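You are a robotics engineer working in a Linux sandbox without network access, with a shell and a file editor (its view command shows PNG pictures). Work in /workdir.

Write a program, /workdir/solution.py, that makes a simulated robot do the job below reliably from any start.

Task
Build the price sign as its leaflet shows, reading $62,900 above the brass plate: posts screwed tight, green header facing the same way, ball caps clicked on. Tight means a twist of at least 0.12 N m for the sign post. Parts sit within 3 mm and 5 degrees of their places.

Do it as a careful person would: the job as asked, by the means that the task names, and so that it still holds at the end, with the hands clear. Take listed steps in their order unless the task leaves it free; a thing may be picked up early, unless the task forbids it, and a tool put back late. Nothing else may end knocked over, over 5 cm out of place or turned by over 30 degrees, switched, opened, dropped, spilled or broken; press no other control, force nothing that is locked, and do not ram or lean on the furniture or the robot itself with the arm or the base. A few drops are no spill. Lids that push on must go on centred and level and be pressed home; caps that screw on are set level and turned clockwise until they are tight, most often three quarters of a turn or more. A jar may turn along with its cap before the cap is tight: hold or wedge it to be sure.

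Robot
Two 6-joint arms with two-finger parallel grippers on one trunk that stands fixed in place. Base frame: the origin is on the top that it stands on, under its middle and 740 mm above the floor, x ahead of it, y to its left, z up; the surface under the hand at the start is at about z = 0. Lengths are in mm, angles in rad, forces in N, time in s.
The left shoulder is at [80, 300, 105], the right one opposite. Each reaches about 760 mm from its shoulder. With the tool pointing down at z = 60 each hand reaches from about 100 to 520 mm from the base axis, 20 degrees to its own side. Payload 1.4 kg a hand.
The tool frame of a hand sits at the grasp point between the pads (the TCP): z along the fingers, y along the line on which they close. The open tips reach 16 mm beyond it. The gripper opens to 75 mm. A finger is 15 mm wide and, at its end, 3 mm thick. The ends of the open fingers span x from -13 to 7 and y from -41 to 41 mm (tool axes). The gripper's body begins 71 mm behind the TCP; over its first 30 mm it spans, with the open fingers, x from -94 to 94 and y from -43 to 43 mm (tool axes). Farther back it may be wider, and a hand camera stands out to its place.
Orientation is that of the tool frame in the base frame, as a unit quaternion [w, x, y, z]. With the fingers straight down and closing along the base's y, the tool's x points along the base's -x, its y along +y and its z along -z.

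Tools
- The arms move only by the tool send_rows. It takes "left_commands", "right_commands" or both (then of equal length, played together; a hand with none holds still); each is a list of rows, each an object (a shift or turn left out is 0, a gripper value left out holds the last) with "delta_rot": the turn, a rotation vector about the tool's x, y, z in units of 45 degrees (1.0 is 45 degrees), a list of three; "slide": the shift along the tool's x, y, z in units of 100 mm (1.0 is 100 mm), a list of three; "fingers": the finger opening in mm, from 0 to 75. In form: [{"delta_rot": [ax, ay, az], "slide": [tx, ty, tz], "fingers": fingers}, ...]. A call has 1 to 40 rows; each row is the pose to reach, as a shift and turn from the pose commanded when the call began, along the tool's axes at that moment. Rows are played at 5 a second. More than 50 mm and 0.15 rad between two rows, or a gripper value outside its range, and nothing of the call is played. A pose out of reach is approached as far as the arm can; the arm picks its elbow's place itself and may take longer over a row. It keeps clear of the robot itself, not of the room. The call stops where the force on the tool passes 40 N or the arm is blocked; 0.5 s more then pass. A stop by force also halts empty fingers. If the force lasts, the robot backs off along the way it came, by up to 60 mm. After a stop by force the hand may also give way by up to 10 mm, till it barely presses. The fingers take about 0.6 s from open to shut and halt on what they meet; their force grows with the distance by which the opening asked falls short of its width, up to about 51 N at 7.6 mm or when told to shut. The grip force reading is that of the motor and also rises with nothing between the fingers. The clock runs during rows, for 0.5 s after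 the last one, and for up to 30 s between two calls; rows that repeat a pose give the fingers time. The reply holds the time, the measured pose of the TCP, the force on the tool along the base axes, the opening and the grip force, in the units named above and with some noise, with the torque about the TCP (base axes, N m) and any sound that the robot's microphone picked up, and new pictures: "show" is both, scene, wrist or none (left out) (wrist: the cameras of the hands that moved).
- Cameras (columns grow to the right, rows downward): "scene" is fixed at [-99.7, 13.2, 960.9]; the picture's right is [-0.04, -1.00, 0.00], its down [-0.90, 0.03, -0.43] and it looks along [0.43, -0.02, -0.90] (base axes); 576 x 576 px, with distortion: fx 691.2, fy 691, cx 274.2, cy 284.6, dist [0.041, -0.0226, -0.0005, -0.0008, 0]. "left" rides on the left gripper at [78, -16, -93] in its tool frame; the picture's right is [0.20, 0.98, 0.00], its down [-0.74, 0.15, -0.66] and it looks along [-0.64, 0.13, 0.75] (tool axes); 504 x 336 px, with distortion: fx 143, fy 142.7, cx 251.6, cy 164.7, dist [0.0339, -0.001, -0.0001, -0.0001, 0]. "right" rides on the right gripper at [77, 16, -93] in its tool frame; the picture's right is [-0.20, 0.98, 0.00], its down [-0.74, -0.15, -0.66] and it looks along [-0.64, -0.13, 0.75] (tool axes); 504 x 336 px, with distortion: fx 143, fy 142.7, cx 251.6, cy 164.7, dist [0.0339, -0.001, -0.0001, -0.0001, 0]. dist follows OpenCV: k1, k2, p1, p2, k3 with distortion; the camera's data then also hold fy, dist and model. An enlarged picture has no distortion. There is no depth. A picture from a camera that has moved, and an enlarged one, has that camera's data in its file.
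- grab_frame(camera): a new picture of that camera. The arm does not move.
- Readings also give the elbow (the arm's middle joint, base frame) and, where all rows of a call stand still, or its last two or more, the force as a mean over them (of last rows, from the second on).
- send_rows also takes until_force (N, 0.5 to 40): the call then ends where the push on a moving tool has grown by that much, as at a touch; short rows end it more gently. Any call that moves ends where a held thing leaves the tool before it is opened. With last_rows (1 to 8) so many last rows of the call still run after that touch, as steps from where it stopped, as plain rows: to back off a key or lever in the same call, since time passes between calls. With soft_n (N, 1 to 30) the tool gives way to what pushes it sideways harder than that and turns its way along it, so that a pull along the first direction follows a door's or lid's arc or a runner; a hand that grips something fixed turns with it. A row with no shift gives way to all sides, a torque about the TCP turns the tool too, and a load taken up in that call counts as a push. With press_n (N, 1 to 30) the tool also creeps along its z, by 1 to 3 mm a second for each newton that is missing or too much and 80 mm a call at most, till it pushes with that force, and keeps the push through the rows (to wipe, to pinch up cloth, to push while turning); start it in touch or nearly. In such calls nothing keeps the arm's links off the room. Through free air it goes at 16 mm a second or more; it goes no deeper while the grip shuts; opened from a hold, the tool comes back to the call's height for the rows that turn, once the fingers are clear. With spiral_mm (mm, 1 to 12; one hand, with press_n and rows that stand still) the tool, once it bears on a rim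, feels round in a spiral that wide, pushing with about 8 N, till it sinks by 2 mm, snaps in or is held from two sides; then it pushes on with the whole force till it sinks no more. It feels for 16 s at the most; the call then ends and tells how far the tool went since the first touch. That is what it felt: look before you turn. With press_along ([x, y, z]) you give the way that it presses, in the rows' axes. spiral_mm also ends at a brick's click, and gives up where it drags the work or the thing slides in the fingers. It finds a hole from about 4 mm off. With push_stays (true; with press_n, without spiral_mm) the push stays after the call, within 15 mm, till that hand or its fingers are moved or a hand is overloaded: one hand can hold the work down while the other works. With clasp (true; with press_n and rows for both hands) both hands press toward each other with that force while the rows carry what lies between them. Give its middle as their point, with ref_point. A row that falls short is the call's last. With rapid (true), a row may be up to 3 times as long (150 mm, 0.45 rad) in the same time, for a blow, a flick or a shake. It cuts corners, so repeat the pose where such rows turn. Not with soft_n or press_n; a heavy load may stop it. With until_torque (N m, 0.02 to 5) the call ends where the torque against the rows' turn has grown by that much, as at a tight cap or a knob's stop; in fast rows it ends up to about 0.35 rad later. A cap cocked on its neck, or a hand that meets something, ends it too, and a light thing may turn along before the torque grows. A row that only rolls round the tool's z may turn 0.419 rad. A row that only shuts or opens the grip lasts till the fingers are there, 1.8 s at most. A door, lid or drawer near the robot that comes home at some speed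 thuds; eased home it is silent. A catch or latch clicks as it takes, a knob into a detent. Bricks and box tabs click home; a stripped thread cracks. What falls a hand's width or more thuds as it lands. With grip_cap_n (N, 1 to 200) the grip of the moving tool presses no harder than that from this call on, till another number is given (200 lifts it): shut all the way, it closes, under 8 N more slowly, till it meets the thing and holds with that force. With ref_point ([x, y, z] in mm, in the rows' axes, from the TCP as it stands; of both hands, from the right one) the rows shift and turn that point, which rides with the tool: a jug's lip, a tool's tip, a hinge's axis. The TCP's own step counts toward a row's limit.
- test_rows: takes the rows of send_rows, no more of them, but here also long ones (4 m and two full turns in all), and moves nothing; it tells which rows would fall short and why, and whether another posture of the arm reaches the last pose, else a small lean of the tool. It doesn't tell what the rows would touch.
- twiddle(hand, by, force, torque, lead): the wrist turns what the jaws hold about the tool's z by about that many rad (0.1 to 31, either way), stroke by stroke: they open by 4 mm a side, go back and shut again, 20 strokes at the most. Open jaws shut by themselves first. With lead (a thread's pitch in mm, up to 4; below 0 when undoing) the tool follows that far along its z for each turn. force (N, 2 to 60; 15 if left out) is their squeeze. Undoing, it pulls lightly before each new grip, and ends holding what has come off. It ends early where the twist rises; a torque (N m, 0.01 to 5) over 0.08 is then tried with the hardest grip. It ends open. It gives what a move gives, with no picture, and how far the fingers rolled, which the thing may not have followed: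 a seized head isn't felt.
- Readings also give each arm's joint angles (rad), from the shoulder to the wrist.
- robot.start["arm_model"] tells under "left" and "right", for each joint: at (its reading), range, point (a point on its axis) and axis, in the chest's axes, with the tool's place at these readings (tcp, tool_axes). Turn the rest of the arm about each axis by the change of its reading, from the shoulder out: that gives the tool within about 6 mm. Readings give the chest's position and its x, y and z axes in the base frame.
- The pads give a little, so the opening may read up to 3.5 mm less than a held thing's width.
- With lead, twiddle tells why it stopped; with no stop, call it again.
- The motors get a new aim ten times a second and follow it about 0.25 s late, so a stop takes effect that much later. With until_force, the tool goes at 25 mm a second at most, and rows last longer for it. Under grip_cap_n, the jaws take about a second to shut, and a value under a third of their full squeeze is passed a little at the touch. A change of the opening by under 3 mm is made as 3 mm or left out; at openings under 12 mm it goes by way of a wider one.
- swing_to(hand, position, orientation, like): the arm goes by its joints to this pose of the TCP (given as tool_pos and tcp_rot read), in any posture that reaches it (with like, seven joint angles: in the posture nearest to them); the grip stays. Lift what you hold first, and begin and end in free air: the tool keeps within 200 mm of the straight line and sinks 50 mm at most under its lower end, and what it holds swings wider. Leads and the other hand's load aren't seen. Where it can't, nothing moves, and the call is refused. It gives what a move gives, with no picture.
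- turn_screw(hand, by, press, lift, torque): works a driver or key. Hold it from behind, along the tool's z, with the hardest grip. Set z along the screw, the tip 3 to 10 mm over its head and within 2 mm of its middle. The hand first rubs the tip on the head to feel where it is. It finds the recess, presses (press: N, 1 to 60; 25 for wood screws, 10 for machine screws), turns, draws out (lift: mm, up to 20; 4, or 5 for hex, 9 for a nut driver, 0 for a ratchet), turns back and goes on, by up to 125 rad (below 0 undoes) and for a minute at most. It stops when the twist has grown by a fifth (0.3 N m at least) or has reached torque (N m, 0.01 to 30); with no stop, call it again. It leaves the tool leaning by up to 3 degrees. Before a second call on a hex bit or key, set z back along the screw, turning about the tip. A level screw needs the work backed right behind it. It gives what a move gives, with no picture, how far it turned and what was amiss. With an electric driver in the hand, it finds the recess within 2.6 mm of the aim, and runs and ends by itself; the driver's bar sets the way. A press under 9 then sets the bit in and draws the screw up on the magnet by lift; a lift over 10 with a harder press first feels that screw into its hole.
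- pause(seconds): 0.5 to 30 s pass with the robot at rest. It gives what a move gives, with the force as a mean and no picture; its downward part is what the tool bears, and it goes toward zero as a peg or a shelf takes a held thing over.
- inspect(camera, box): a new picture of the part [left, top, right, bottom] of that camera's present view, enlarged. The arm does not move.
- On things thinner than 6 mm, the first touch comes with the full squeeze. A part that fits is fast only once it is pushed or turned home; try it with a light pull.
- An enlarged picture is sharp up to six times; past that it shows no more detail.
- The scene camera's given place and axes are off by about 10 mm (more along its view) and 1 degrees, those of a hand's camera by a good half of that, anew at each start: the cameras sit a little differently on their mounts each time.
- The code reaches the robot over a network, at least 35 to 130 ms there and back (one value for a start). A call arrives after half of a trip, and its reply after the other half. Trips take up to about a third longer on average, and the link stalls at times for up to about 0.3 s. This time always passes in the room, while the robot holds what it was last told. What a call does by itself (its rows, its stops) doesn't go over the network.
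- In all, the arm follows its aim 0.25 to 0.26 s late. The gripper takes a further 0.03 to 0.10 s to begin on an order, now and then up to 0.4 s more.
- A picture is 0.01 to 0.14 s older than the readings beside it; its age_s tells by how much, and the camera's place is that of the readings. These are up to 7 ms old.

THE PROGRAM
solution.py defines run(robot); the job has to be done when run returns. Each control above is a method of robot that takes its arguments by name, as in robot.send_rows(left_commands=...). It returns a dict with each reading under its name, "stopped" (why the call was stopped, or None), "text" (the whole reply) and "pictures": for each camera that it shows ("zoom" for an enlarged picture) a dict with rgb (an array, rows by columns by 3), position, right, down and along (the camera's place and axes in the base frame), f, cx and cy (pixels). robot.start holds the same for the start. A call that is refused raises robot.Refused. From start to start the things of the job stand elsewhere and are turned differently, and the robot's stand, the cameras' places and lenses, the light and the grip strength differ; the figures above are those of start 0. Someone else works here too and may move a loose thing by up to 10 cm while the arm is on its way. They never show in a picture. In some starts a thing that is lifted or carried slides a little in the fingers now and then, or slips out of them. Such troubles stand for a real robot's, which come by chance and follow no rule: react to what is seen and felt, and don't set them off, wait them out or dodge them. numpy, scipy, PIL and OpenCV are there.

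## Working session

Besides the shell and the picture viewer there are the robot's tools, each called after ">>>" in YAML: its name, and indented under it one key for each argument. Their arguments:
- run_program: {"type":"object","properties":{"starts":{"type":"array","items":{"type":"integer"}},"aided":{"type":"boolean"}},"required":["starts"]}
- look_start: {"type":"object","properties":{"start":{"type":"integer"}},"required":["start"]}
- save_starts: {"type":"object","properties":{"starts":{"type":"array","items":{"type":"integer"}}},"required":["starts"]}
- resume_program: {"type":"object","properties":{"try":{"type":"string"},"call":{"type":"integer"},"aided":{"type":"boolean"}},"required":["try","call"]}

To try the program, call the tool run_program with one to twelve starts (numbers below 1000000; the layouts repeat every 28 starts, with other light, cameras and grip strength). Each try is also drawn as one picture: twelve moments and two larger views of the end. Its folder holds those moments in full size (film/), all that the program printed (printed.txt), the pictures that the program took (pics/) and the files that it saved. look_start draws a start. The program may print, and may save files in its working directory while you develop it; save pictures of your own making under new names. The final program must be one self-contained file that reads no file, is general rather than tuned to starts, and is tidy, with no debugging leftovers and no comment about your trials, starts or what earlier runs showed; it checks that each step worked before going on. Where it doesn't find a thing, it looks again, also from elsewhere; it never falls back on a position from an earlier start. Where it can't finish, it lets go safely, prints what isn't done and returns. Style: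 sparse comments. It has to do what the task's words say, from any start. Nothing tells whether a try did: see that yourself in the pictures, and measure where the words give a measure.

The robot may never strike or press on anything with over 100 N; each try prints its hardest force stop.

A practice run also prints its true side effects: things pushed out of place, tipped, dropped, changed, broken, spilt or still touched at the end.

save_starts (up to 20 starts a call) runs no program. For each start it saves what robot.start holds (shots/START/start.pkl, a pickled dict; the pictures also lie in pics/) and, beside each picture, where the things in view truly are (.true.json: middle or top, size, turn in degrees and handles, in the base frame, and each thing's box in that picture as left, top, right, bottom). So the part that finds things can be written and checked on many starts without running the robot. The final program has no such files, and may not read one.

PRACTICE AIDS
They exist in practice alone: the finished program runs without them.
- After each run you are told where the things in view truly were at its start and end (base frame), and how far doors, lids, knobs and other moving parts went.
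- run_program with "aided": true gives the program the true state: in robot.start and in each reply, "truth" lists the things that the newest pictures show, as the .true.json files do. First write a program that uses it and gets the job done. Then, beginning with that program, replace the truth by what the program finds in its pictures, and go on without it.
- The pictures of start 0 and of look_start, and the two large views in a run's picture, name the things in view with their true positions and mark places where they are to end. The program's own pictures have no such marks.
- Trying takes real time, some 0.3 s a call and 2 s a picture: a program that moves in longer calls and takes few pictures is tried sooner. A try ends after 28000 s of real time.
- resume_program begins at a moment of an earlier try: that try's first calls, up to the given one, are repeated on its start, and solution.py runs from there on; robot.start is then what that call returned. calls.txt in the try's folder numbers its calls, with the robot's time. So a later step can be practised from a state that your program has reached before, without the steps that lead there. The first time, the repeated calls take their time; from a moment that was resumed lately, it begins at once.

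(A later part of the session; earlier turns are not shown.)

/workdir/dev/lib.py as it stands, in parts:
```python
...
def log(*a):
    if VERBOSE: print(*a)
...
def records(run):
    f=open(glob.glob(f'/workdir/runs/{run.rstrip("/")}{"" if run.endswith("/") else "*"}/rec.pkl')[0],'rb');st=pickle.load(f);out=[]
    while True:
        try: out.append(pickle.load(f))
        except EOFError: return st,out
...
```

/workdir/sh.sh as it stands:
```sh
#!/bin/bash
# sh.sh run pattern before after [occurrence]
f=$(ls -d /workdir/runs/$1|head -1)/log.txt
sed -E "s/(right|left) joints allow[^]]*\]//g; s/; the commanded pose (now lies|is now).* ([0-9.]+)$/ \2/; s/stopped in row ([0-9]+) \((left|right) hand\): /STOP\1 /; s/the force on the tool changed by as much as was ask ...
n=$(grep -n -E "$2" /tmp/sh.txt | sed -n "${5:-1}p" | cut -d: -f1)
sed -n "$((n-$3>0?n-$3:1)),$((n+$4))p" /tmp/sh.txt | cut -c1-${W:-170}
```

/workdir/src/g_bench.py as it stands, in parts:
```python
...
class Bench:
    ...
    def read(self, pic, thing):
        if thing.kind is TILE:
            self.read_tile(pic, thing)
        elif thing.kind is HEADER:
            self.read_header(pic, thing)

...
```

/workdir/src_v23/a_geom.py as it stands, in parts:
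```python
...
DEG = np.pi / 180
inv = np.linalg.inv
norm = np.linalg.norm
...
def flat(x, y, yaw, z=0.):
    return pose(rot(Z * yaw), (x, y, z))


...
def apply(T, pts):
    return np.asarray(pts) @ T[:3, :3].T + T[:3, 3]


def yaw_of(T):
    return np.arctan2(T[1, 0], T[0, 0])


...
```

>>> run_program:
  starts: [112,113,124,132,136,134,115,121]
  aided: true

```text
start 112: the program ran to its end; ended at 1319 s after 1075 calls; force stops 0; side effects: none; picture: runs/024_start112/film.png
truly, at the start (base frame, mm): sign plinth middle [180.0, -64.0, 19.0], turned -79.0 degrees; zero tile middle [379.0, 169.0, 38.0], turned -88.0 degrees; nine tile middle [381.0, 118.0, 38.0], turned -88.0 degrees; dollar tile middle [385.0, 14.0, 38.0], turned -88.0 degrees; two tile middle [386.0, -38.0, 38.0], turned -88.0 degrees; zero tile middle [388.0, -90.0, 38.0], turned -88.0 degrees; six tile middle [392.0, -194.0, 38.0], turned -88.0 degrees; sign header middle [462.0, -20.0, 40.0], turned -92.0 degrees; sign post middle [236.0, 331.0, 47.0], turned -81.0 degrees; sign post middle [407.0, -281.0, 47.0], turned -67.0 degrees; ball cap middle [358.0, 333.0, 12.0], turned 159.0 degrees; ball cap middle [173.0, -299.0, 12.0], turned -178.0 degrees; three tile middle [390.0, -142.0, 38.0], turned -88.0 degrees; light bulb middle [420.0, 462.0, 38.0], turned -90.0 degrees; light bulb middle [420.0, 510.0, 38.0], turned -90.0 degrees; bulb block middle [420.0, 510.0, 9.0], turned -90.0 degrees
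truly, at the end (base frame, mm): sign plinth middle [177.0, -65.0, 19.0], turned -78.0 degrees; zero tile middle [201.0, -180.0, 45.0], turned -78.0 degrees; nine tile middle [181.0, -88.0, 45.0], turned -78.0 degrees; dollar tile middle [152.0, 50.0, 45.0], turned -78.0 degrees; two tile middle [172.0, -42.0, 45.0], turned -78.0 degrees; zero tile middle [191.0, -134.0, 45.0], turned -78.0 degrees; six tile middle [162.0, 4.0, 45.0], turned -78.0 degrees; sign header middle [177.0, -65.0, 136.0], turned -78.0 degrees; sign post middle [143.0, 94.0, 73.0], turned -151.0 degrees; sign post middle [211.0, -223.0, 73.0], turned -102.0 degrees; ball cap middle [143.0, 94.0, 127.0], turned 110.0 degrees; ball cap middle [211.0, -223.0, 127.0], turned -115.0 degrees; lamp pan middle [305.0, 710.0, 15.0], turned -90.0 degrees; reflector middle [285.0, 485.0, 20.0], turned -90.0 degrees; light bulb middle [420.0, 558.0, 38.0], turned -90.0 degrees; light bulb middle [420.0, 510.0, 38.0], turned -90.0 degrees
Setback with 7 steps done: the right arm was stopped: stopped in row 8 (right hand): the held thing left the tool; the commanded pose is now the measured one
Setback with 8 steps done: the header would not go into its place
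The sign is built.

start 113: the program ran to its end; ended at 1103 s after 929 calls; force stops 0; side effects: none; picture: runs/024_start113/film.png
truly, at the start (base frame, mm): sign plinth middle [197.0, 20.0, 19.0], turned 96.0 degrees; zero tile middle [372.0, 190.0, 38.0], turned -87.0 degrees; nine tile middle [375.0, 138.0, 38.0], turned -87.0 degrees; dollar tile middle [380.0, 34.0, 38.0], turned -87.0 degrees; two tile middle [383.0, -18.0, 38.0], turned -87.0 degrees; zero tile middle [385.0, -70.0, 38.0], turned -87.0 degrees; six tile middle [391.0, -173.0, 38.0], turned -87.0 degrees; sign header middle [452.0, 5.0, 40.0], turned -90.0 degrees; sign post middle [286.0, 195.0, 47.0], turned -65.0 degrees; sign post middle [399.0, -250.0, 47.0], turned -106.0 degrees; ball cap middle [506.0, 197.0, 12.0], turned -91.0 degrees; ball cap middle [293.0, -59.0, 12.0], turned -166.0 degrees; light bulb middle [420.0, 462.0, 38.0], turned -90.0 degrees; three tile middle [388.0, -121.0, 38.0], turned -87.0 degrees; five tile middle [377.0, 86.0, 38.0], turned -87.0 degrees; light bulb middle [420.0, 510.0, 38.0], turned -90.0 degrees
truly, at the end (base frame, mm): sign plinth middle [190.0, 19.0, 19.0], turned 98.0 degrees; sign header middle [190.0, 20.0, 136.0], turned 98.0 degrees; ball cap middle [168.0, 179.0, 127.0], turned -34.0 degrees; ball cap middle [213.0, -141.0, 127.0], turned -96.0 degrees; reflector middle [285.0, 485.0, 20.0], turned -90.0 degrees; light bulb middle [420.0, 462.0, 38.0], turned -90.0 degrees; bulb block middle [420.0, 510.0, 9.0], turned -90.0 degrees
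The sign is built.

start 124: the program ran to its end; ended at 1133 s after 985 calls; force stops 0; side effects: none; picture: runs/024_start124/film.png
truly, at the start (base frame, mm): sign plinth middle [203.0, -14.0, 19.0], turned 110.0 degrees; zero tile middle [397.0, 190.0, 38.0], turned -88.0 degrees; nine tile middle [399.0, 138.0, 38.0], turned -88.0 degrees; dollar tile middle [402.0, 34.0, 38.0], turned -88.0 degrees; two tile middle [403.0, -18.0, 38.0], turned -88.0 degrees; zero tile middle [404.0, -70.0, 38.0], turned -88.0 degrees; six tile middle [407.0, -174.0, 38.0], turned -88.0 degrees; sign header middle [470.0, 71.0, 40.0], turned -89.0 degrees; sign post middle [341.0, 165.0, 47.0], turned -58.0 degrees; sign post middle [445.0, -243.0, 47.0], turned -94.0 degrees; ball cap middle [119.0, 217.0, 12.0], turned -78.0 degrees; ball cap middle [258.0, -319.0, 12.0], turned 160.0 degrees; light bulb middle [420.0, 462.0, 38.0], turned -90.0 degrees; three tile middle [406.0, -122.0, 38.0], turned -88.0 degrees; five tile middle [400.0, 86.0, 38.0], turned -88.0 degrees; light bulb middle [420.0, 510.0, 38.0], turned -90.0 degrees
truly, at the end (base frame, mm): sign plinth middle [204.0, -13.0, 19.0], turned 110.0 degrees; sign header middle [204.0, -13.0, 136.0], turned 110.0 degrees; sign post middle [149.0, 139.0, 73.0], turned -99.0 degrees; sign post middle [259.0, -166.0, 73.0], turned -17.0 degrees; ball cap middle [259.0, -166.0, 127.0], turned -164.0 degrees; ball cap middle [149.0, 139.0, 127.0], turned -113.0 degrees; reflector middle [285.0, 485.0, 20.0], turned -90.0 degrees; light bulb middle [420.0, 462.0, 38.0], turned -90.0 degrees; bulb block middle [420.0, 510.0, 9.0], turned -90.0 degrees
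The sign is built.

start 132: the program ran to its end; ended at 938 s after 833 calls; force stops 0; side effects: none; picture: runs/024_start132/film.png
truly, at the start (base frame, mm): sign plinth middle [176.0, -55.0, 19.0], turned -73.0 degrees; zero tile middle [374.0, 66.0, 38.0], turned -98.0 degrees; nine tile middle [367.0, 15.0, 38.0], turned -98.0 degrees; dollar tile middle [353.0, -88.0, 38.0], turned -98.0 degrees; two tile middle [346.0, -140.0, 38.0], turned -98.0 degrees; zero tile middle [339.0, -191.0, 38.0], turned -98.0 degrees; six tile middle [324.0, -294.0, 38.0], turned -98.0 degrees; sign header middle [464.0, -202.0, 40.0], turned -92.0 degrees; sign post middle [485.0, 48.0, 47.0], turned -112.0 degrees; sign post middle [244.0, -381.0, 47.0], turned -112.0 degrees; ball cap middle [467.0, 200.0, 12.0], turned 132.0 degrees; ball cap middle [147.0, -307.0, 12.0], turned 84.0 degrees; light bulb middle [420.0, 362.0, 38.0], turned -90.0 degrees; three tile middle [331.0, -243.0, 38.0], turned -98.0 degrees; light bulb middle [420.0, 410.0, 38.0], turned -90.0 degrees; bulb block middle [420.0, 410.0, 9.0], turned -90.0 degrees
truly, at the end (base frame, mm): sign plinth middle [181.0, -58.0, 19.0], turned -72.0 degrees; zero tile middle [217.0, -170.0, 45.0], turned -72.0 degrees; nine tile middle [188.0, -81.0, 45.0], turned -71.0 degrees; zero tile middle [203.0, -126.0, 45.0], turned -72.0 degrees; sign header middle [181.0, -58.0, 136.0], turned -72.0 degrees; sign post middle [232.0, -212.0, 73.0], turned 21.0 degrees; ball cap middle [131.0, 96.0, 127.0], turned 138.0 degrees; ball cap middle [232.0, -212.0, 127.0], turned -123.0 degrees; light bulb middle [420.0, 458.0, 38.0], turned -90.0 degrees; reflector middle [285.0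, 385.0, 20.0], turned -90.0 degrees; light bulb middle [420.0, 410.0, 38.0], turned -90.0 degrees; bulb block middle [420.0, 410.0, 9.0], turned -90.0 degrees; light bulb middle [420.0, 362.0, 38.0], turned -90.0 degrees
Setback with 8 steps done: the right arm was stopped: stopped in row 5 (right hand): the held thing left the tool; the commanded pose is now the measured one
Setback with 10 steps done: the right arm was stopped: stopped in row 14 (right hand): the held thing left the tool; the commanded pose is now the measured one
The sign is built.

start 136: the program ran to its end; ended at 1391 s after 1138 calls; force stops 0; side effects: none; picture: runs/024_start136/film.png
truly, at the start (base frame, mm): sign plinth middle [171.0, -84.0, 19.0], turned 86.0 degrees; zero tile middle [344.0, 73.0, 38.0], turned -91.0 degrees; nine tile middle [343.0, 21.0, 38.0], turned -91.0 degrees; dollar tile middle [341.0, -83.0, 38.0], turned -91.0 degrees; two tile middle [340.0, -135.0, 38.0], turned -91.0 degrees; zero tile middle [339.0, -187.0, 38.0], turned -91.0 degrees; six tile middle [337.0, -291.0, 38.0], turned -91.0 degrees; sign header middle [431.0, -71.0, 40.0], turned 94.0 degrees; sign post middle [457.0, 140.0, 47.0], turned -79.0 degrees; sign post middle [365.0, -378.0, 47.0], turned -64.0 degrees; ball cap middle [126.0, 137.0, 12.0], turned -44.0 degrees; ball cap middle [274.0, -180.0, 12.0], turned 147.0 degrees; light bulb middle [420.0, 362.0, 38.0], turned -90.0 degrees; three tile middle [338.0, -239.0, 38.0], turned -91.0 degrees; light bulb middle [420.0, 410.0, 38.0], turned -90.0 degrees; bulb block middle [420.0, 410.0, 9.0], turned -90.0 degrees
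truly, at the end (base frame, mm): sign plinth middle [176.0, -89.0, 19.0], turned 85.0 degrees; zero tile middle [182.0, -19.0, 45.0], turned 85.0 degrees; nine tile middle [178.0, -66.0, 45.0], turned 85.0 degrees; dollar tile middle [167.0, -206.0, 45.0], turned 85.0 degrees; two tile middle [174.0, -113.0, 45.0], turned 85.0 degrees; zero tile middle [186.0, 27.0, 45.0], turned 85.0 degrees; six tile middle [170.0, -160.0, 45.0], turned 85.0 degrees; sign header middle [176.0, -90.0, 136.0], turned 85.0 degrees; sign post middle [189.0, 72.0, 73.0], turned 150.0 degrees; sign post middle [162.0, -251.0, 73.0], turned 47.0 degrees; ball cap middle [162.0, -251.0, 127.0], turned 99.0 degrees; ball cap middle [189.0, 72.0, 127.0], turned 115.0 degrees; reflector middle [285.0, 385.0, 20.0], turned -90.0 degrees
Setback with 0 steps done: no way was found to bring the cap to its place
Setback with 0 steps done: the right arm was stopped: stopped in row 12 (right hand): the held thing left the tool; the commanded pose is now the measured one
Setback with 0 steps done: the tile is not where it was
The sign is built.

start 134: the program ran to its end; ended at 1068 s after 837 calls; force stops 0; side effects: none; picture: runs/024_start134/film.png
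truly, at the start (base frame, mm): sign plinth middle [137.0, 39.0, 19.0], turned -102.0 degrees; zero tile middle [328.0, 192.0, 38.0], turned -97.0 degrees; nine tile middle [322.0, 140.0, 38.0], turned -97.0 degrees; dollar tile middle [309.0, 37.0, 38.0], turned -97.0 degrees; two tile middle [302.0, -14.0, 38.0], turned -97.0 degrees; zero tile middle [296.0, -66.0, 38.0], turned -97.0 degrees; six tile middle [283.0, -169.0, 38.0], turned -97.0 degrees; sign header middle [451.0, 22.0, 40.0], turned 78.0 degrees; sign post middle [431.0, 269.0, 47.0], turned -82.0 degrees; sign post middle [454.0, -192.0, 47.0], turned -123.0 degrees; ball cap middle [227.0, 280.0, 12.0], turned 138.0 degrees; ball cap middle [447.0, -298.0, 12.0], turned -144.0 degrees; light bulb middle [420.0, 462.0, 38.0], turned -90.0 degrees; three tile middle [289.0, -117.0, 38.0], turned -97.0 degrees; light bulb middle [420.0, 510.0, 38.0], turned -90.0 degrees; five tile middle [315.0, 89.0, 38.0], turned -97.0 degrees
truly, at the end (base frame, mm): sign plinth middle [133.0, 40.0, 19.0], turned -101.0 degrees; zero tile middle [110.0, -75.0, 45.0], turned -101.0 degrees; nine tile middle [128.0, 17.0, 45.0], turned -101.0 degrees; dollar tile middle [154.0, 156.0, 45.0], turned -101.0 degrees; two tile middle [137.0, 64.0, 45.0], turned -101.0 degrees; zero tile middle [119.0, -29.0, 45.0], turned -101.0 degrees; six tile middle [146.0, 110.0, 45.0], turned -101.0 degrees; sign header middle [133.0, 41.0, 136.0], turned -101.0 degrees; sign post middle [164.0, 199.0, 73.0], turned 152.0 degrees; sign post middle [102.0, -119.0, 73.0], turned -85.0 degrees; ball cap middle [165.0, 200.0, 128.0], turned -90.0 degrees; ball cap middle [102.0, -119.0, 127.0], turned -143.0 degrees; reflector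 middle [285.0, 485.0, 20.0], turned -90.0 degrees; light bulb middle [420.0, 510.0, 38.0], turned -90.0 degrees; light bulb middle [420.0, 462.0, 38.0], turned -90.0 degrees; bulb block middle [420.0, 510.0, 9.0], turned -90.0 degrees
Setback with 9 steps done: the left arm was stopped: stopped in row 8 (left hand): the held thing left the tool; the commanded pose is now the measured one
Setback with 9 steps done: no way was found to bring the cap to its place
The sign is built.

start 115: the program ran to its end; ended at 1048 s after 860 calls; force stops 0; side effects: none; picture: runs/024_start115/film.png
truly, at the start (base frame, mm): sign plinth middle [172.0, 11.0, 19.0], turned -68.0 degrees; zero tile middle [386.0, 108.0, 38.0], turned -89.0 degrees; nine tile middle [388.0, 56.0, 38.0], turned -89.0 degrees; dollar tile middle [390.0, -48.0, 38.0], turned -89.0 degrees; two tile middle [391.0, -100.0, 38.0], turned -89.0 degrees; zero tile middle [393.0, -152.0, 38.0], turned -89.0 degrees; six tile middle [395.0, -256.0, 38.0], turned -89.0 degrees; sign header middle [457.0, -101.0, 40.0], turned -92.0 degrees; sign post middle [307.0, 144.0, 47.0], turned -98.0 degrees; sign post middle [221.0, -407.0, 47.0], turned -61.0 degrees; ball cap middle [449.0, 239.0, 12.0], turned -60.0 degrees; ball cap middle [375.0, -409.0, 12.0], turned -160.0 degrees; light bulb middle [420.0, 362.0, 38.0], turned -90.0 degrees; three tile middle [394.0, -204.0, 38.0], turned -89.0 degrees; light bulb middle [420.0, 410.0, 38.0], turned -90.0 degrees; bulb block middle [420.0, 410.0, 9.0], turned -90.0 degrees
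truly, at the end (base frame, mm): sign plinth middle [169.0, 9.0, 19.0], turned -67.0 degrees; sign header middle [169.0, 9.0, 136.0], turned -67.0 degrees; sign post middle [105.0, 158.0, 73.0], turned -93.0 degrees; sign post middle [232.0, -140.0, 73.0], turned 31.0 degrees; ball cap middle [105.0, 158.0, 127.0], turned -19.0 degrees; ball cap middle [232.0, -140.0, 127.0], turned -141.0 degrees; light bulb middle [420.0, 458.0, 38.0], turned -90.0 degrees; reflector middle [285.0, 385.0, 20.0], turned -90.0 degrees; light bulb middle [420.0, 410.0, 38.0], turned -90.0 degrees; bulb block middle [420.0, 410.0, 9.0], turned -90.0 degrees; light bulb middle [420.0, 362.0, 38.0], turned -90.0 degrees
The sign is built.

start 121: the program ran to its end; ended at 1345 s after 1012 calls; force stops 0; side effects: none; picture: runs/024_start121/film.png
truly, at the start (base frame, mm): sign plinth middle [231.0, 18.0, 19.0], turned 83.0 degrees; zero tile middle [332.0, 212.0, 38.0], turned -90.0 degrees; nine tile middle [332.0, 160.0, 38.0], turned -90.0 degrees; dollar tile middle [333.0, 56.0, 38.0], turned -90.0 degrees; two tile middle [333.0, 4.0, 38.0], turned -90.0 degrees; zero tile middle [333.0, -48.0, 38.0], turned -90.0 degrees; six tile middle [334.0, -152.0, 38.0], turned -90.0 degrees; sign header middle [438.0, -42.0, 40.0], turned -82.0 degrees; sign post middle [274.0, 268.0, 47.0], turned -118.0 degrees; sign post middle [325.0, -246.0, 47.0], turned -79.0 degrees; ball cap middle [438.0, 234.0, 12.0], turned -72.0 degrees; ball cap middle [241.0, -242.0, 12.0], turned -59.0 degrees; light bulb middle [420.0, 462.0, 38.0], turned -90.0 degrees; five tile middle [332.0, 108.0, 38.0], turned -90.0 degrees; three tile middle [334.0, -100.0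, 38.0], turned -90.0 degrees; light bulb middle [420.0, 510.0, 38.0], turned -90.0 degrees
truly, at the end (base frame, mm): sign plinth middle [238.0, 19.0, 19.0], turned 85.0 degrees; sign header middle [238.0, 19.0, 136.0], turned 86.0 degrees; ball cap middle [251.0, 180.0, 127.0], turned 80.0 degrees; ball cap middle [225.0, -143.0, 127.0], turned -142.0 degrees; reflector middle [285.0, 485.0, 20.0], turned -90.0 degrees; light bulb middle [420.0, 558.0, 38.0], turned -90.0 degrees; light bulb middle [420.0, 510.0, 38.0], turned -90.0 degrees; light bulb middle [420.0, 462.0, 38.0], turned -90.0 degrees; bulb block middle [420.0, 510.0, 9.0], turned -90.0 degrees; stem block middle [460.0, 675.0, 13.0], turned -90.0 degrees; dome shade middle [315.0, 940.0, 59.0], turned -90.0 degrees
Setback with 10 steps done: no way was found to bring the cap to its place
Setback with 10 steps done: no way was found to bring the cap to its place
The sign is built.
```

```bash
cd /workdir; cp -r src src_v24; ls runs/024_start112 | grep -v jpg; ls runs/024_start112/film; cat runs/024_start112/printed.txt; cat v/f6.txt; for r in runs/024_*; do echo $r; grep -nE "TROUBLE|DROPPED|MISSED|REFUSED|Traceback" $r/log.txt | cut -c1-120; done; python3 - <<'E'
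exec(open('/workdir/dev/lib.py').read())
st,R=records('024_start112')
for n,k,r in R[::-1]:
    if isinstance(r,dict) and r.get('truth'):
        print(r['truth'][0]);print([ (t['name'],t['centre']) for t in r['truth']]);break
E
```

```text
calls.txt
film
film.png
log.txt
pics
printed.txt
rec.pkl
solution.py
00_0s.png
01_49s.png
02_93s.png
03_152s.png
04_211s.png
05_333s.png
06_463s.png
07_656s.png
08_767s.png
09_939s.png
10_1097s.png
11_1319s.png
Setback with 7 steps done: the right arm was stopped: stopped in row 8 (right hand): the held thing left the tool; the commanded pose is now the measured one
Setback with 8 steps done: the header would not go into its place
The sign is built.
0 1 at [350.  39.  16.] [-0.3 -0.9  0.2] gap 7.0 R41 R37 R5 OK cpu 53
1 1 at [278. -91.  22.] [ 0.3 -0.9  0.4] gap 0.0 R22 R0 OK cpu 10
2 1 at [214.   0.  30.] [ 0. -1.  0.] gap -0.0 R29 R6 OK cpu 19
3 1 at [296.  92.   4.] [0. 1. 0.] gap 4.0 L44 R24 L0 OK cpu 32
4 1 at [354. 135.  21.] [-1.  0.  0.] gap 4.0  FAIL Trouble('no way was found to bring the tile to its place') cpu 0
5 1 at [ 356. -158.   49.] [0. 0. 1.] gap -0.0 R0 R6 OK cpu 8
6 1 at [462. 141.  58.] [-0.1  0.9 -0.5] gap -1.0  FAIL Trouble('no way was found to bring the tile to its place') cpu 0
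7 1 at [366.  -7.  29.] [-0.7 -0.7  0.3] gap 1.0  FAIL Trouble('no way was found to bring the tile to its place') cpu 0
8 1 at [301.  24.  21.] [-1.  0.  0.] gap 13.0 L17 L10 R5 OK cpu 18
9 1 at [202. 105.  21.] [1. 0. 0.] gap 0.0  FAIL Trouble('no way was found to bring the tile to its place') cpu 0
10 1 at [289. -13.  29.] [-0.3 -0.9 -0.3] gap 4.0  FAIL Trouble('no way was found to bring the tile to its place') cpu 0
11 1 at [278.  43.  40.] [-0.6  0.7 -0.3] gap -0.0  FAIL Trouble('no way was found to bring the tile to its place') cpu 0
12 1 at [ 273. -142.   47.] [1. 0. 0.] gap -0.0 R16 L11 L6 OK cpu 117
13 1 at [207. -81.  30.] [0. 1. 0.] gap -0.0 R27 L1 OK cpu 51
14 1 at [323.  94.  75.] [0. 1. 0.] gap -0.0 L43 L24 L0 OK cpu 66
15 1 at [292.  17.  37.] [-1.  0.  0.] gap -0.0  FAIL Trouble('no way was found to bring the tile to its place') cpu 0
16 1 at [102.  67.  21.] [1. 0. 0.] gap 8.0  FAIL Trouble('no way was found to bring the tile to its place') cpu 0
17 1 at [378. 155.  58.] [ 0.5  0.4 -0.8] gap -1.0 L20 R12 L0 OK cpu 21
18 1 at [ 165. -133.   47.] [1. 0. 0.] gap -0.0 R4 R5 OK cpu 14
19 1 at [247.  61.  47.] [-1.  0.  0.] gap -0.0 R14 L13 R1 OK cpu 42
20 1 at [ 249. -138.   20.] [0.8 0.6 0. ] gap 4.0  FAIL Trouble('no way was found to bring the tile to its place') cpu 0
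21 1 at [147.  58.  53.] [ 0.1  0.7 -0.8] gap 0.0  FAIL Trouble('no way was found to bring the tile to its place') cpu 0
22 1 at [ 274. -116.   54.] [-0.9  0.4 -0. ] gap 0.0  FAIL Trouble('no way was found to bring the tile to its place') cpu 0
23 1 at [323.  75.  41.] [-0.7  0.6 -0.5] gap 0.0  FAIL Trouble('no way was found to bring the tile to its place') cpu 0
24 1 at [223.  -7.  24.] [ 0.3  0.9 -0.4] gap 2.0  FAIL Trouble('no way was found to bring the tile to its place') cpu 0
25 1 at [269. -65.  29.] [ 0. -1.  0.] gap 6.0 R42 R29 R0 OK cpu 25
26 1 at [ 413. -209.   33.] [0. 0. 1.] gap -1.0 R10 L0 OK cpu 6
27 1 at [306.  11.  28.] [0.2 1.  0.1] gap -0.0 R43 R27 L1 OK cpu 23
0 2 at [391.  61.  37.] [-1.  0.  0.] gap -0.0  FAIL Trouble('no way was found to bring the tile to its place') cpu 0
1 2 at [264. -36.  16.] [-0.4 -0.9  0.1] gap 4.0 L53 R22 R0 OK cpu 39
2 2 at [251. -16.  30.] [ 0. -1.  0.] gap -0.0 R29 L0 OK cpu 13
3 2 at [ 445. -269.   18.] [-0.1 -1.  -0.1] gap 1.0 R38 L29 L0 OK cpu 27
4 2 at [350.  13.  21.] [1. 0. 0.] gap 2.0 L16 R11 L1 OK cpu 35
5 2 at [318.  17.  39.] [-0.3  0.9 -0.4] gap -0.0  FAIL Trouble('no way was found to bring the tile to its place') cpu 0
6 2 at [ 256. -204.   30.] [ 0. -1.  0.] gap 3.0 L37 R5 OK cpu 36
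7 2 at [202.  57.  30.] [ 0. -1.  0.] gap -0.0 R29 L0 OK cpu 7
8 2 at [361. -91.  37.] [-1.  0.  0.] gap -0.0 L18 L14 L14 L14 L14 L14 L14 L14 L14 L14 L14 L14 L14 L14 L14 FAIL Trouble('no way was found to bring the tile to its place') cpu 149
9 2 at [262. 123.  30.] [ 0. -1.  0.] gap -0.0 L42 L22 L5 OK cpu 28
10 2 at [369. -77.  37.] [-1.  0.  0.] gap -0.0  FAIL Trouble('no way was found to bring the tile to its place') cpu 0
11 2 at [368.  63.  46.] [ 0.  -0.6  0.8] gap 0.0 R22 R0 OK cpu 7
12 2 at [339.   9.   4.] [0. 1. 0.] gap 1.0 R43 R27 R0 OK cpu 25
13 2 at [305. -49.  37.] [-1.  0.  0.] gap -1.0  FAIL Trouble('no way was found to bring the tile to its place') cpu 0
14 2 at [320.   2.  32.] [ 0.6 -0.6  0.5] gap 5.0 L38 L22 L0 OK cpu 26
15 2 at [ 207. -206.   30.] [0. 1. 0.] gap -0.0 R43 L24 R6 OK cpu 52
16 2 at [ 294. -128.   37.] [-1.  0.  0.] gap -0.0 R14 L13 R5 OK cpu 20
17 2 at [282. 165.  47.] [-1.  0.  0.] gap -0.0  FAIL Trouble('no way was found to bring the tile to its place') cpu 0
18 2 at [190. -55.  31.] [-0.1 -0.9  0.4] gap 4.0 L37 R6 OK cpu 39
19 2 at [394. -68.  57.] [-0.8  0.6  0. ] gap 0.0  FAIL Trouble('no way was found to bring the tile to its place') cpu 0
20 2 at [207. -20.  27.] [0.1 0.8 0.5] gap 1.0 L35 L1 OK cpu 26
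21 2 at [155.  37.  55.] [-0.   0.6 -0.8] gap 0.0  FAIL Trouble('no way was found to bring the tile to its place') cpu 0
22 2 at [116.  49.  47.] [-1.  0.  0.] gap -0.0 L14 R13 R6 OK cpu 35
23 2 at [239.  51.  30.] [ 0. -1.  0.] gap 8.0 L29 R1 OK cpu 18
24 2 at [178.  44.  30.] [0. 1. 0.] gap -0.0 L35 L6 OK cpu 10
25 2 at [139. 151.  30.] [ 0. -1.  0.] gap -0.0 L22 L6 OK cpu 10
26 2 at [ 337. -195.   45.] [ 0.2 -0.6  0.8] gap 0.0  FAIL Trouble('no way was found to bring the tile to its place') cpu 0
27 2 at [408. -91.  32.] [-0.  -0.4 -0.9] gap 1.0  FAIL Trouble('no way was found to bring the tile to its place') cpu 0
runs/024_start112
1284:TROUBLE the right arm was stopped: stopped in row 8 (right hand): the held thing left the tool; the commanded pose 
1285:DROPPED post
2166:TROUBLE the header would not go into its place
3005:  MISSED header
runs/024_start113
2312:  MISSED header
runs/024_start115
2320:  MISSED header
runs/024_start121
2287:TROUBLE no way was found to bring the cap to its place
2351:TROUBLE no way was found to bring the cap to its place
2671:  MISSED header
runs/024_start124
runs/024_start132
1444:TROUBLE the right arm was stopped: stopped in row 5 (right hand): the held thing left the tool; the commanded pose 
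1445:DROPPED header
1854:TROUBLE the right arm was stopped: stopped in row 14 (right hand): the held thing left the tool; the commanded pose
1855:DROPPED cap
runs/024_start134
1554:TROUBLE the left arm was stopped: stopped in row 8 (left hand): the held thing left the tool; the commanded pose is
1555:DROPPED cap
1668:TROUBLE no way was found to bring the cap to its place
runs/024_start136
169:TROUBLE no way was found to bring the cap to its place
387:TROUBLE the right arm was stopped: stopped in row 12 (right hand): the held thing left the tool; the commanded pose 
388:DROPPED tile
645:TROUBLE the tile is not where it was
{'name': 'sign plinth', 'centre': [177.0, -65.0, 19.0], 'size': [360.0, 72.0, 38.0], 'yaw': -78.0, 'tilt': 0, 'foot_top_z': [0.0, 38.0]}
[('sign plinth', [177.0, -65.0, 19.0]), ('zero tile', [201.0, -180.0, 45.0]), ('nine tile', [181.0, -88.0, 45.0]), ('dollar tile', [152.0, 50.0, 45.0]), ('two tile', [172.0, -42.0, 45.0]), ('zero tile', [191.0, -134.0, 45.0]), ('six tile', [162.0, 4.0, 45.0]), ('sign header', [177.0, -65.0, 136.0]), ('sign post', [143.0, 94.0, 73.0]), ('sign post', [211.0, -223.0, 73.0]), ('ball cap', [143.0, 94.0, 127.0]), ('ball cap', [211.0, -223.0, 127.0]), ('lamp pan', [305.0, 710.0, 15.0]), ('reflector', [285.0, 485.0, 20.0]), ('light bulb', [420.0, 558.0, 38.0]), ('light bulb', [420.0, 510.0, 38.0])]
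```

View /workdir/runs/024_start113/film.png

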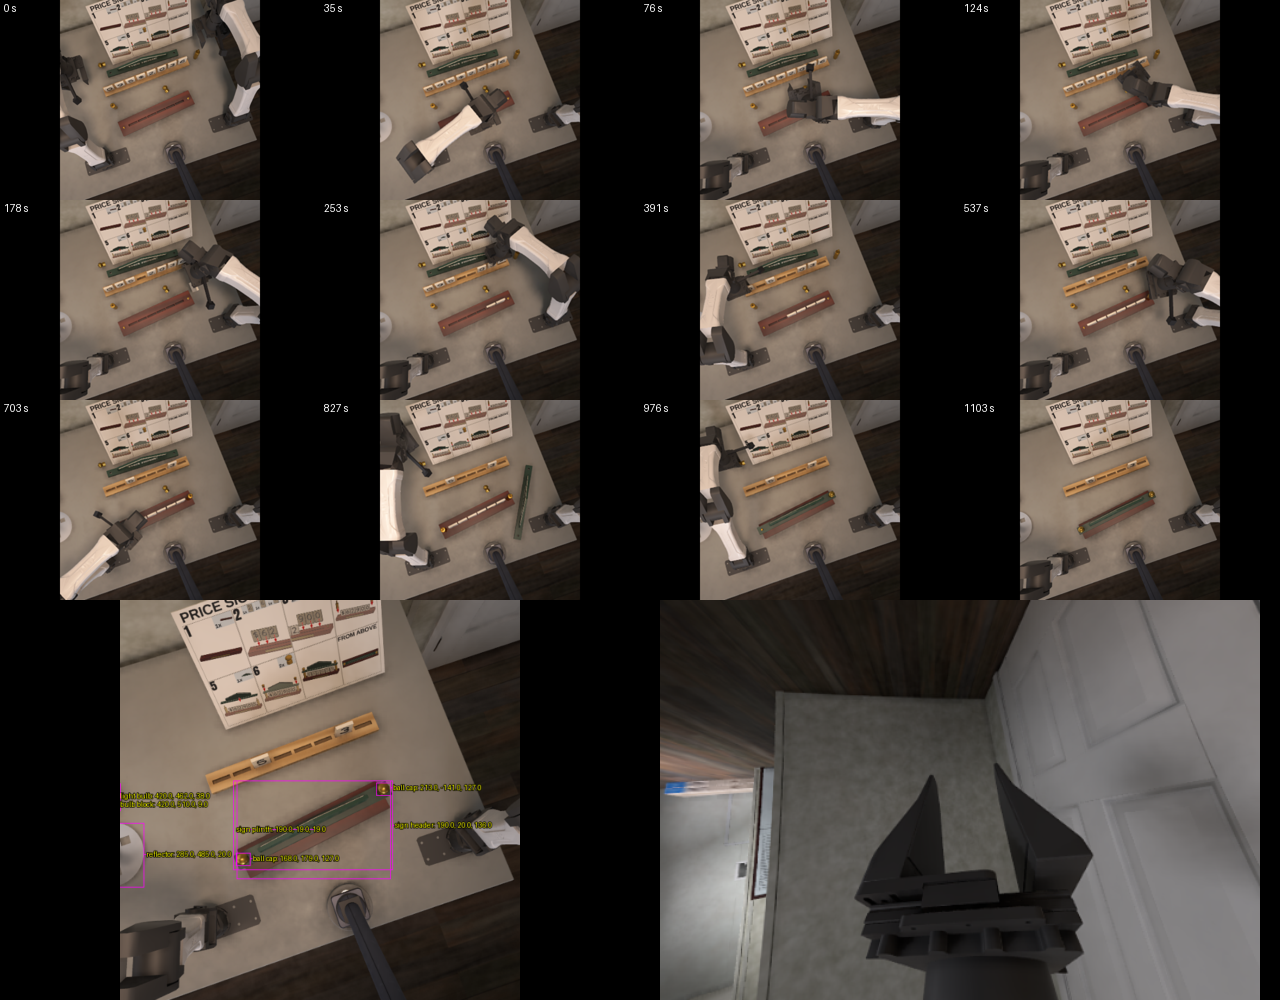

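```bash
cd /workdir && cat > dev/ok.py <<'E'
exec(open('/workdir/dev/lib.py').read())
import os
for d in sorted(glob.glob(f'/workdir/runs/{sys.argv[1]}*')):
    run=os.path.basename(d);st,R=records(run+'/');L=open(d+'/log.txt').read()
    heard=[(r.get('heard')) for n,k,r in R if isinstance(r,dict) and r.get('heard')]
    H=Counter(w for h in heard for w in re.findall('snap|pop|crack|thud|click',str(h)))
    out=''
    for n,k,r in R[::-1]:
        if isinstance(r,dict) and r.get('truth') and any(t['name']=='sign plinth' for t in r['truth']):
            p=[t for t in r['truth'] if t['name']=='sign plinth'][0];P=flat(*p['centre'][:2],p['yaw']*DEG);break
    else: P=None
    if P is not None:
        got={}
        for n,k,r in R:
            if isinstance(r,dict) and r.get('truth'):
                p=[t for t in r['truth'] if t['name']=='sign plinth']
                if p: Q=flat(*p[0]['centre'][:2],p[0]['yaw']*DEG)
                for t in r['truth']:
                    if t['name'].split()[-1] in('tile','post','header','cap'):
                        c=apply(inv(Q),t['centre'])
                        if abs(c[1])<6 and c[2]>40: got[t['name'].split()[-1],round(c[0]/47+.5) if 'header' not in t['name'] else 0]=(t['name'].split()[0][:3],c,t['tilt'],(t['yaw']-yaw_of(Q)/DEG+180)%360-180)
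        for key in sorted(got):
            nm,c,ti,yw=got[key];want={'tile':((key[1]-.5)*47,45),'post':(np.sign(c[0])*162,73),'cap':(np.sign(c[0])*162,127),'header':(0,136)}[key[0]]
            e=c-[want[0],0,want[1]];bad=norm(e)>2.2 or ti>3 or (key[0] in('tile','header') and abs(yw)>3)
            out+=' '+(nm if key[0]=='tile' else key[0][0])+(f'!{e.round(1)},{ti},{yw:.0f}' if bad else '')
    print(run,dict(H),'tight',len(re.findall(r'STROKE \S+ True.*\n(?:.*\n){0,4}?.*STROKE \S+ True',L)),out)
E
python3 dev/ok.py 024; SKIP="snap| err|saw" W=150 ./sh.sh 024_start112 "TROUBLE the header" 75 3 | grep -vE "^ (right|left) [0-9]+ rows|#[0-9]+ send" | tail -50
```

```text
024_start112 {'snap': 2} tight 2  c c h p p dol six two nin zer zer
024_start113 {'snap': 2} tight 2  c c h p p dol six two nin zer zer
024_start115 {'snap': 2} tight 2  c c h p p dol six two nin zer zer
024_start121 {'snap': 2} tight 2  c c h p p dol six two nin zer zer nin![-13.1  -2.6 112. ],9,87
024_start124 {'snap': 2} tight 2  c c h p p dol six two nin zer zer
024_start132 {'snap': 2} tight 2  c c h p p dol six two nin zer zer
024_start134 {'thud': 1, 'snap': 2} tight 2  c c h p p dol![-0.4 -1.5  0. ],4,0 six two nin zer zer
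024_start136 {'snap': 2} tight 2  c c h p p dol six two nin zer zer
 press 6 [ 0.6 -0.6 -0.5]
 right 1r at [172.6 -69.7 185.6] F [-0.6 -1.2 -3.1] gap 7.6 898.0
 left [ 1.45 0.38 26.59 0.03] [-0.1 -1.5 0. ]
 right 7r at [171.5 -68.9 185.1] F [0.9 0.9 2.3] gap 7.6 900.0
 right 3r at [172.5 -69.8 184.3] F [-1.6 1. 3.5] gap 7.6 901.2
 press 6 [ 1. -0.9 -0.8]
 right 2r at [172.3 -70. 184.2] F [-0.3 2. 9.5] gap 7.6 902.2
 press 6 [ 0.8 -1.1 -1. ]
 right 1r at [171.6 -68.5 185.7] F [-1.7 -1.2 -3.5] gap 7.6 903.0
 left [ 0.46 2.04 26.68 -0.24] [-1.7 -0.9 0.8]
 right 7r at [168.8 -70.4 185.8] F [1.6 0.5 1.8] gap 7.6 905.0
 right 3r at [169.6 -71.3 184.7] F [0.7 0.8 3.7] gap 7.6 906.2
 press 6 [ 0.8 -0.9 -1.1]
 right 2r at [169.2 -71.2 184.5] F [1.1 1.8 7.7] gap 7.6 907.2
 press 6 [ 0.4 -0.8 -1.3]
 right 1r at [169.8 -70.6 185.5] F [-1. -2.5 -2.8] gap 7.6 908.0
 left [-0.88 -0.41 26.41 -0.22] [ 0.2 0.9 -0.1]
 right 7r at [172.7 -70.9 185.1] F [1.9 0.9 2.2] gap 7.6 910.1
 right 3r at [172.6 -71.2 184.5] F [-1.3 -1.2 3.5] gap 7.6 911.3
 press 6 [-0.1 -0.3 -0.6]
 right 1r at [172.2 -70.7 185.2] F [0.9 1.1 0.3] gap 7.6 912.1
 left [ 1.1 -0.46 26.2 0.18] [ 0.6 -1. -0.3]
 right 7r at [168.1 -70.5 184.8] F [1.5 1.1 2.5] gap 7.6 914.1
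 right 3r at [169.2 -71.3 184.4] F [ 0.3 -0.8 5.4] gap 7.6 915.3
 press 6 [ 1.1 -0.8 -0.4]
 right 1r at [169.5 -70.6 185.1] F [-0.1 1.1 -1.5] gap 7.6 916.1
 left [-1.6 -0.37 26.07 0.01] [0. 1.6 0. ]
 right 7r at [170.2 -68.6 185. ] F [0. 2.2 5.2] gap 7.6 918.1
 right 3r at [170.7 -69. 184.5] F [-1.4 0.6 5.6] gap 7.6 919.4
 press 6 [ 0.5 -0.4 -0.5]
 right 1r at [171.1 -67.9 185.3] F [-1.2 -2.4 -3.2] gap 7.6 920.2
 left [ 0.37 2.31 26.28 -0.39] [-2. -0.8 0.9]
 right 7r at [169.2 -69.9 184.9] F [1.3 1.9 4.2] gap 7.6 922.2
 right 3r at [169.1 -70. 184.5] F [ 0.2 -1.9 2.2] gap 7.6 923.4
 press 6 [-0.1 -0.1 -0.4]
 right 1r at [168.8 -70.5 185.4] F [1.5 1.7 0.9] gap 7.6 924.2
 left [-2.05 -0.16 26.38 -0.2 ] [-0.2 2. 0.1]
 right 7r at [169.4 -68.6 185.4] F [0.4 1.4 2.5] gap 7.6 926.2
 right 3r at [168.8 -68.4 184.3] F [-0.8 -0.7 3.5] gap 7.6 927.4
 press 6 [-0.6 0.2 -1.1]
 right 2r at [169.1 -68.5 184.1] F [-0.5 -1.4 8.5] gap 7.6 928.4
 press 6 [-0.3 0.1 -1.3]
 right 1r at [168.8 -67.3 185.2] F [0.7 1.4 3.2] gap 7.6 929.2
 left [-2.21 3.09 26.13 0.23] [-3.2 1.5 1.5]
 left [-2.21 3.09 26.13 0.23] [-3.2 1.5 1.5]
 right 2r at [167.9 -67.3 193.2] F [-0.6 -2.9 -3.3] gap 7.6 930.2
TROUBLE the header would not go into its place
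 right 18r at [ 348.4 -345.2 321.4] F [-1. 1. -4.1] gap 7.6 934.9
 right 17r at [ 178. -626.4 257.8] F [-0.6 -0.2 -0.2] gap 7.6 938.9
slid plinth [-0. -0. 0.]
```

```bash
cd /workdir && SKIP="snap| err|saw" W=150 ./sh.sh 024_start121 "TROUBLE no way" 14 3; echo; SKIP="snap| err|saw" W=150 ./sh.sh 024_start121 "TROUBLE no way" 8 12 2; echo; SKIP="snap| err|saw" W=150 ./sh.sh 024_start134 "TROUBLE no way" 22 3;echo; SKIP="snap| err|saw" W=150 ./sh.sh 024_start136 "TROUBLE no way" 14 3; grep -hE "PICK|PUT|TROUBLE" runs/024_start121/log.txt | tail -12;  grep -hE "PICK|PUT|TROUBLE" runs/024_start134/log.txt | tail -12; grep -hE "PICK|PUT|TROUBLE" runs/024_start136/log.txt | head -16
```

```text
 right 3r at [ 225.6 -144.6 174.7] F [-1.8 -0.7 -1.5] gap 47.2 1029.1
 FINAL [-0.2 -0.01 1.67 0. -0. -0.52]
STEP right cap
 right 13r at [ 345.4 -379. 242.1] F [-1.6 0.9 -2. ] gap 47.2 1035.3
 right 13r at [ 178.9 -632.8 261.7] F [-0.5 -2.5 2.4] gap 47.2 1038.7
PICK cap left 11 [445.6 214.9 10.4]
 left 16r at [404.7 433.6 246.4] F [-3.3 -1.1 -3.3] gap 46.8 1043.6
 left 15 rows {show: wrist} at [436.2 241. 55.5] F [ 0.5 -0.3 1.6] gap 46.8 1047.2
 left 1r at [438.6 239.2 52.1] F [ 2.1 -0.9 0.1] gap 46.8 1048.3
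 left 5 rows {until_force: 15} at [439.4 238.5 19.4] F [ 0. -0.7 1. ] gap 46.8 1050.6
 RETRIED cap 0.77 [0.63, 0.77] 1.0
 left 1r at [439. 238.7 18.9] F [ 0.9 -0.7 1.5] gap 46.8 1051.8
 left 3 rows {grip_cap_n: 200} at [439.3 238.5 17.4] F [0.3 1.1 0.5] gap 23.2 1053.2
 left 2r at [439. 238.5 30.5] F [-1. 0.2 -0.8] gap 23.2 1054.2
TROUBLE no way was found to bring the cap to its place
 left 3r at [437.4 239. 63.7] F [-0.3 0.4 -1.2] gap 23.2 1079.0
 left 16r at [378.9 478.1 256.7] F [1.8 1.5 2.5] gap 23.2 1082.9
 left 15r at [179.9 626.3 258.2] F [0.3 2. 2.6] gap 23.2 1086.5

 left 20r at [179.9 628.6 260.2] F [0.8 2.3 0.8] gap 23.2 1111.5
 #895 test_rows right hand would fall short: row 17 (row 17: joint 4 at its end ; short by 23.0 mm and 4.014 rad; another posture of the arm reaches t
 right 20r at [ 365.4 -348. 247.6] F [1.9 0.6 1.6] gap 47.2 1116.4
 right 19 rows {show: wrist} at [228.9 -85. 232.2] F [1.3 2.3 2.1] gap 47.2 1120.8
 right 4 rows {show: wrist} at [289.6 -64.7 267. ] F [-1.3 -1.9 -1.6] gap 47.2 1123.0
 right 5 rows {show: wrist} at [ 191.1 -110.1 236.3] F [0.8 0.5 1.6] gap 47.2 1125.3
SIGNS [0, 9, 5, $, 2, 0, 3, 6] heading
STEP right cap
TROUBLE no way was found to bring the cap to its place
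 right 20r at [ 336.7 -356.7 252.4] F [-1.4 -0.6 -1.2] gap 47.2 1154.8
 right 19r at [ 180.8 -631.5 263. ] F [ 0.7 0.2 -0.2] gap 47.2 1159.2
 left 17r at [346. 229.4 262.4] F [ 2.3 -1.1 2.6] gap 23.2 1174.6
 left 17r at [121.5 53.2 53.6] F [ 0.2 -1.8 1.6] gap 23.2 1178.6
 left 11 rows {until_force: 6} at [122. 52.5 32.1] F [-0.4 0.1 -1.2] gap 23.2 STOP7 force (hand on the robots body) 1180.7
 left 3r at [121.7 51.7 32.8] F [ 0.5 -1. 1.6] gap 47.2 1182.2
 left 4r at [122.4 51.5 80.2] F [ 0.9 -0.7 -2.2] gap 47.2 1183.6
 RETRIED cap 0.2 [0.2, 0.21, 0.2, 0.2] 0.0
 left 17r at [362.9 268.9 270.2] F [-2. 1.1 -0.9] gap 47.2 1188.6
 left 17r at [176.7 626.7 261.8] F [1. 3.1 3. ] gap 47.2 1192.7
slid plinth [-0. 0. 0.]
slid rack [0. 0. 0.]

small cap 8732 0.93 0.89 [347. 276. 12.] [-1. 0. 0.09] True
 #610 test_rows left hand would fall short: row 15 (row 15: joint 4 at its end ; short by 23.0 mm and 5.149 rad; another posture of the arm reaches th
 left 22r at [232.7 181.1 244. ] F [ 0.6 1.3 -2.3] gap 0.0 722.6
 left 22 rows {show: wrist} at [ 43.6 127. 164.4] F [-0.6 -1.5 1.6] gap 0.0 727.6
 left 14 rows {show: wrist} at [226.3 104.6 244.5] F [-1.2 -0.7 0.8] gap 0.0 732.6
 left 24 rows {show: wrist} at [ 25.7 118.3 138.6] F [ 0.8 -0.4 0.4] gap 0.0 740.6
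 left 13 rows {show: wrist} at [166.9 153.3 230. ] F [-0.8 0.3 2.1] gap 0.0 746.0
 left 22r at [290. 351.9 257.9] F [-0.9 0.5 -0.5] gap 0.0 751.5
 left 21r at [168.4 632.2 262.1] F [-0.4 -1.2 -1.4] gap 0.0 756.3
 right 24 rows {show: wrist} at [138.3 -89.6 235.6] F [1.7 0.6 1.8] gap 29.4 762.0
 right 8 rows {show: wrist} at [295.8 -23.8 143.4] F [-2.9 -2.7 -2.1] gap 29.4 765.0
 right 7 rows {show: wrist} at [162.1 -61. 236.1] F [ 0.2 0.6 -0.5] gap 29.4 767.4
SIGNS [0, 9, 5, $, 2, 0, 3, 6] heading
STEP left cap
 right 24r at [ 178.1 -633.5 256.5] F [-0.3 -2.1 1.9] gap 29.4 778.3
PICK cap left 14 [329.1 274.1 10.4]
 left 22 rows {show: wrist} at [353.9 279.7 53.7] F [ 1.3 -0.4 0.7] gap 46.8 784.0
 left 1r at [351.1 276.1 53.3] F [2.5 0.3 0.5] gap 46.8 784.9
 left 5 rows {until_force: 15} at [350.1 275.9 19.8] F [-0.2 1.5 1.8] gap 46.8 787.1
 left 1r at [350.3 275.6 17.9] F [-1.5 -0.2 0. ] gap 46.8 788.1
 left 3 rows {grip_cap_n: 200} at [351.2 275.6 17.8] F [-1. 0.3 0.4] gap 22.9 789.5
 left 2r at [352.9 275. 33.4] F [-0.4 0. -2.3] gap 22.9 790.5
TROUBLE no way was found to bring the cap to its place
 left 3r at [353.2 274.6 68. ] F [-0.2 -0.2 -1.5] gap 22.9 809.4
 left 3r at [352.8 275.1 102.8] F [-0.3 1.1 -2.1] gap 22.9 818.3
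 left 4r at [409.5 271.6 57.9] F [-3. 0. -0.8] gap 22.9 819.8

 glyph [(0.93, 3), (0.77, 8), (0.63, 6)]
 glyph [(0.57, 6), (0.51, 8), (0.41, 3)]
 glyph [(0.92, 6), (0.74, 5), (0.64, 8)]
 glyph [(0.71, 6), (0.6, 5), (0.59, 8)]
SIGNS [0, 9, 5, $, 2, 0, 3, 6] heading
 right 21r at [ 177.7 -623.5 253.5] F [ 0.7 -2. 2. ] gap 55.0 93.7
PICK cap left 14 [ 256.1 -169. 10.4]
 left 21r at [510.3 176.8 250.7] F [-3.3 0.7 -3.7] gap 47.2 99.0
 left 20 rows {show: wrist} at [ 272.6 -178.5 55.9] F [ 0.7 -0.8 0.8] gap 47.2 103.5
 left 1r at [ 272.5 -181.2 52.4] F [-1.1 5. -0.6] gap 47.2 104.6
 left 5 rows {until_force: 15} at [ 271.9 -181.2 18.4] F [-0.5 0.2 0.5] gap 47.2 106.7
 left 1r at [ 271.6 -181.2 17.8] F [ 0.9 -2.7 4.2] gap 47.2 107.7
 left 3 rows {grip_cap_n: 200} at [ 271.1 -181.1 17.9] F [ 0.9 -1.9 2.6] gap 23.0 109.1
 left 2r at [ 271.5 -180.6 28.3] F [ 0.2 0.5 -2.3] gap 23.0 110.0
TROUBLE no way was found to bring the cap to its place
 left 3r at [ 272. -181.7 61.4] F [-0.8 0.9 -1.1] gap 23.0 133.4
 left 21r at [512.7 248.5 269. ] F [-1.5 0.3 -2.5] gap 23.0 138.3
 left 20r at [183.5 624.4 264.7] F [1.5 2.2 2.1] gap 23.0 142.8
PUT header right [ 360. -270.    0.]
PICK header heading right 3 [ 360.4 -270.3    0. ]
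PUT header right [237.   18.1  95.8]
PICK cap None right 8 [119.  -29.6  10.4]
PUT cap right [ 223.2 -142.9  107.8]
PICK cap None right 0 [ 222.8 -144.1  110.7]
PICK cap None left 11 [445.6 214.9  10.4]
TROUBLE no way was found to bring the cap to its place
TROUBLE no way was found to bring the cap to its place
PICK cap None left 5 [118.6   8.9  10.4]
PUT cap left [252.  179.6 107.8]
PICK cap None left 0 [251.5 178.7 110.9]
PICK cap None left 8 [213.3 290.3  10.4]
PUT cap left [210.    0.   10.4]
TROUBLE the left arm was stopped: stopped in row 8 (left hand): the held thing left the tool; the commanded pose is now the measured one
PICK cap None left 14 [329.1 274.1  10.4]
TROUBLE no way was found to bring the cap to its place
PICK cap None left 14 [389.9 269.9  10.4]
PUT cap left [390.  -60.   10.4]
PICK cap None right 4 [390.6 -61.1  10.4]
PUT cap right [161.2 198.2 107.8]
PICK cap None right 8 [ 423.2 -312.4   10.4]
PUT cap right [  93.3 -119.   107.8]
PICK cap None right 0 [  97.3 -118.5  111.4]
PICK cap None left 14 [ 256.1 -169.    10.4]
TROUBLE no way was found to bring the cap to its place
PICK tile $ right 5 [337.1 -81.4   5. ]
PUT tile right [270. -30.   0.]
PICK tile $ right 0 [270.2 -30.3   0. ]
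PUT tile right [ 157.3 -198.8   12.5]
TROUBLE the right arm was stopped: stopped in row 12 (right hand): the held thing left the tool; the commanded pose is now the measured one
PICK tile $ left 13 [ 175.6 -156.7   47. ]
PUT tile left [210. 180.   0.]
PICK tile $ left 8 [210. 180.   0.]
TROUBLE the tile is not where it was
PICK tile None left 35 [191.4 156.6   4. ]
PUT tile left [330. 240.   0.]
PICK tile $ left 5 [333.1 244.7   0. ]
PUT tile left [390. 240.   0.]
PICK tile $ left 8 [389.6 238.9   0. ]
```

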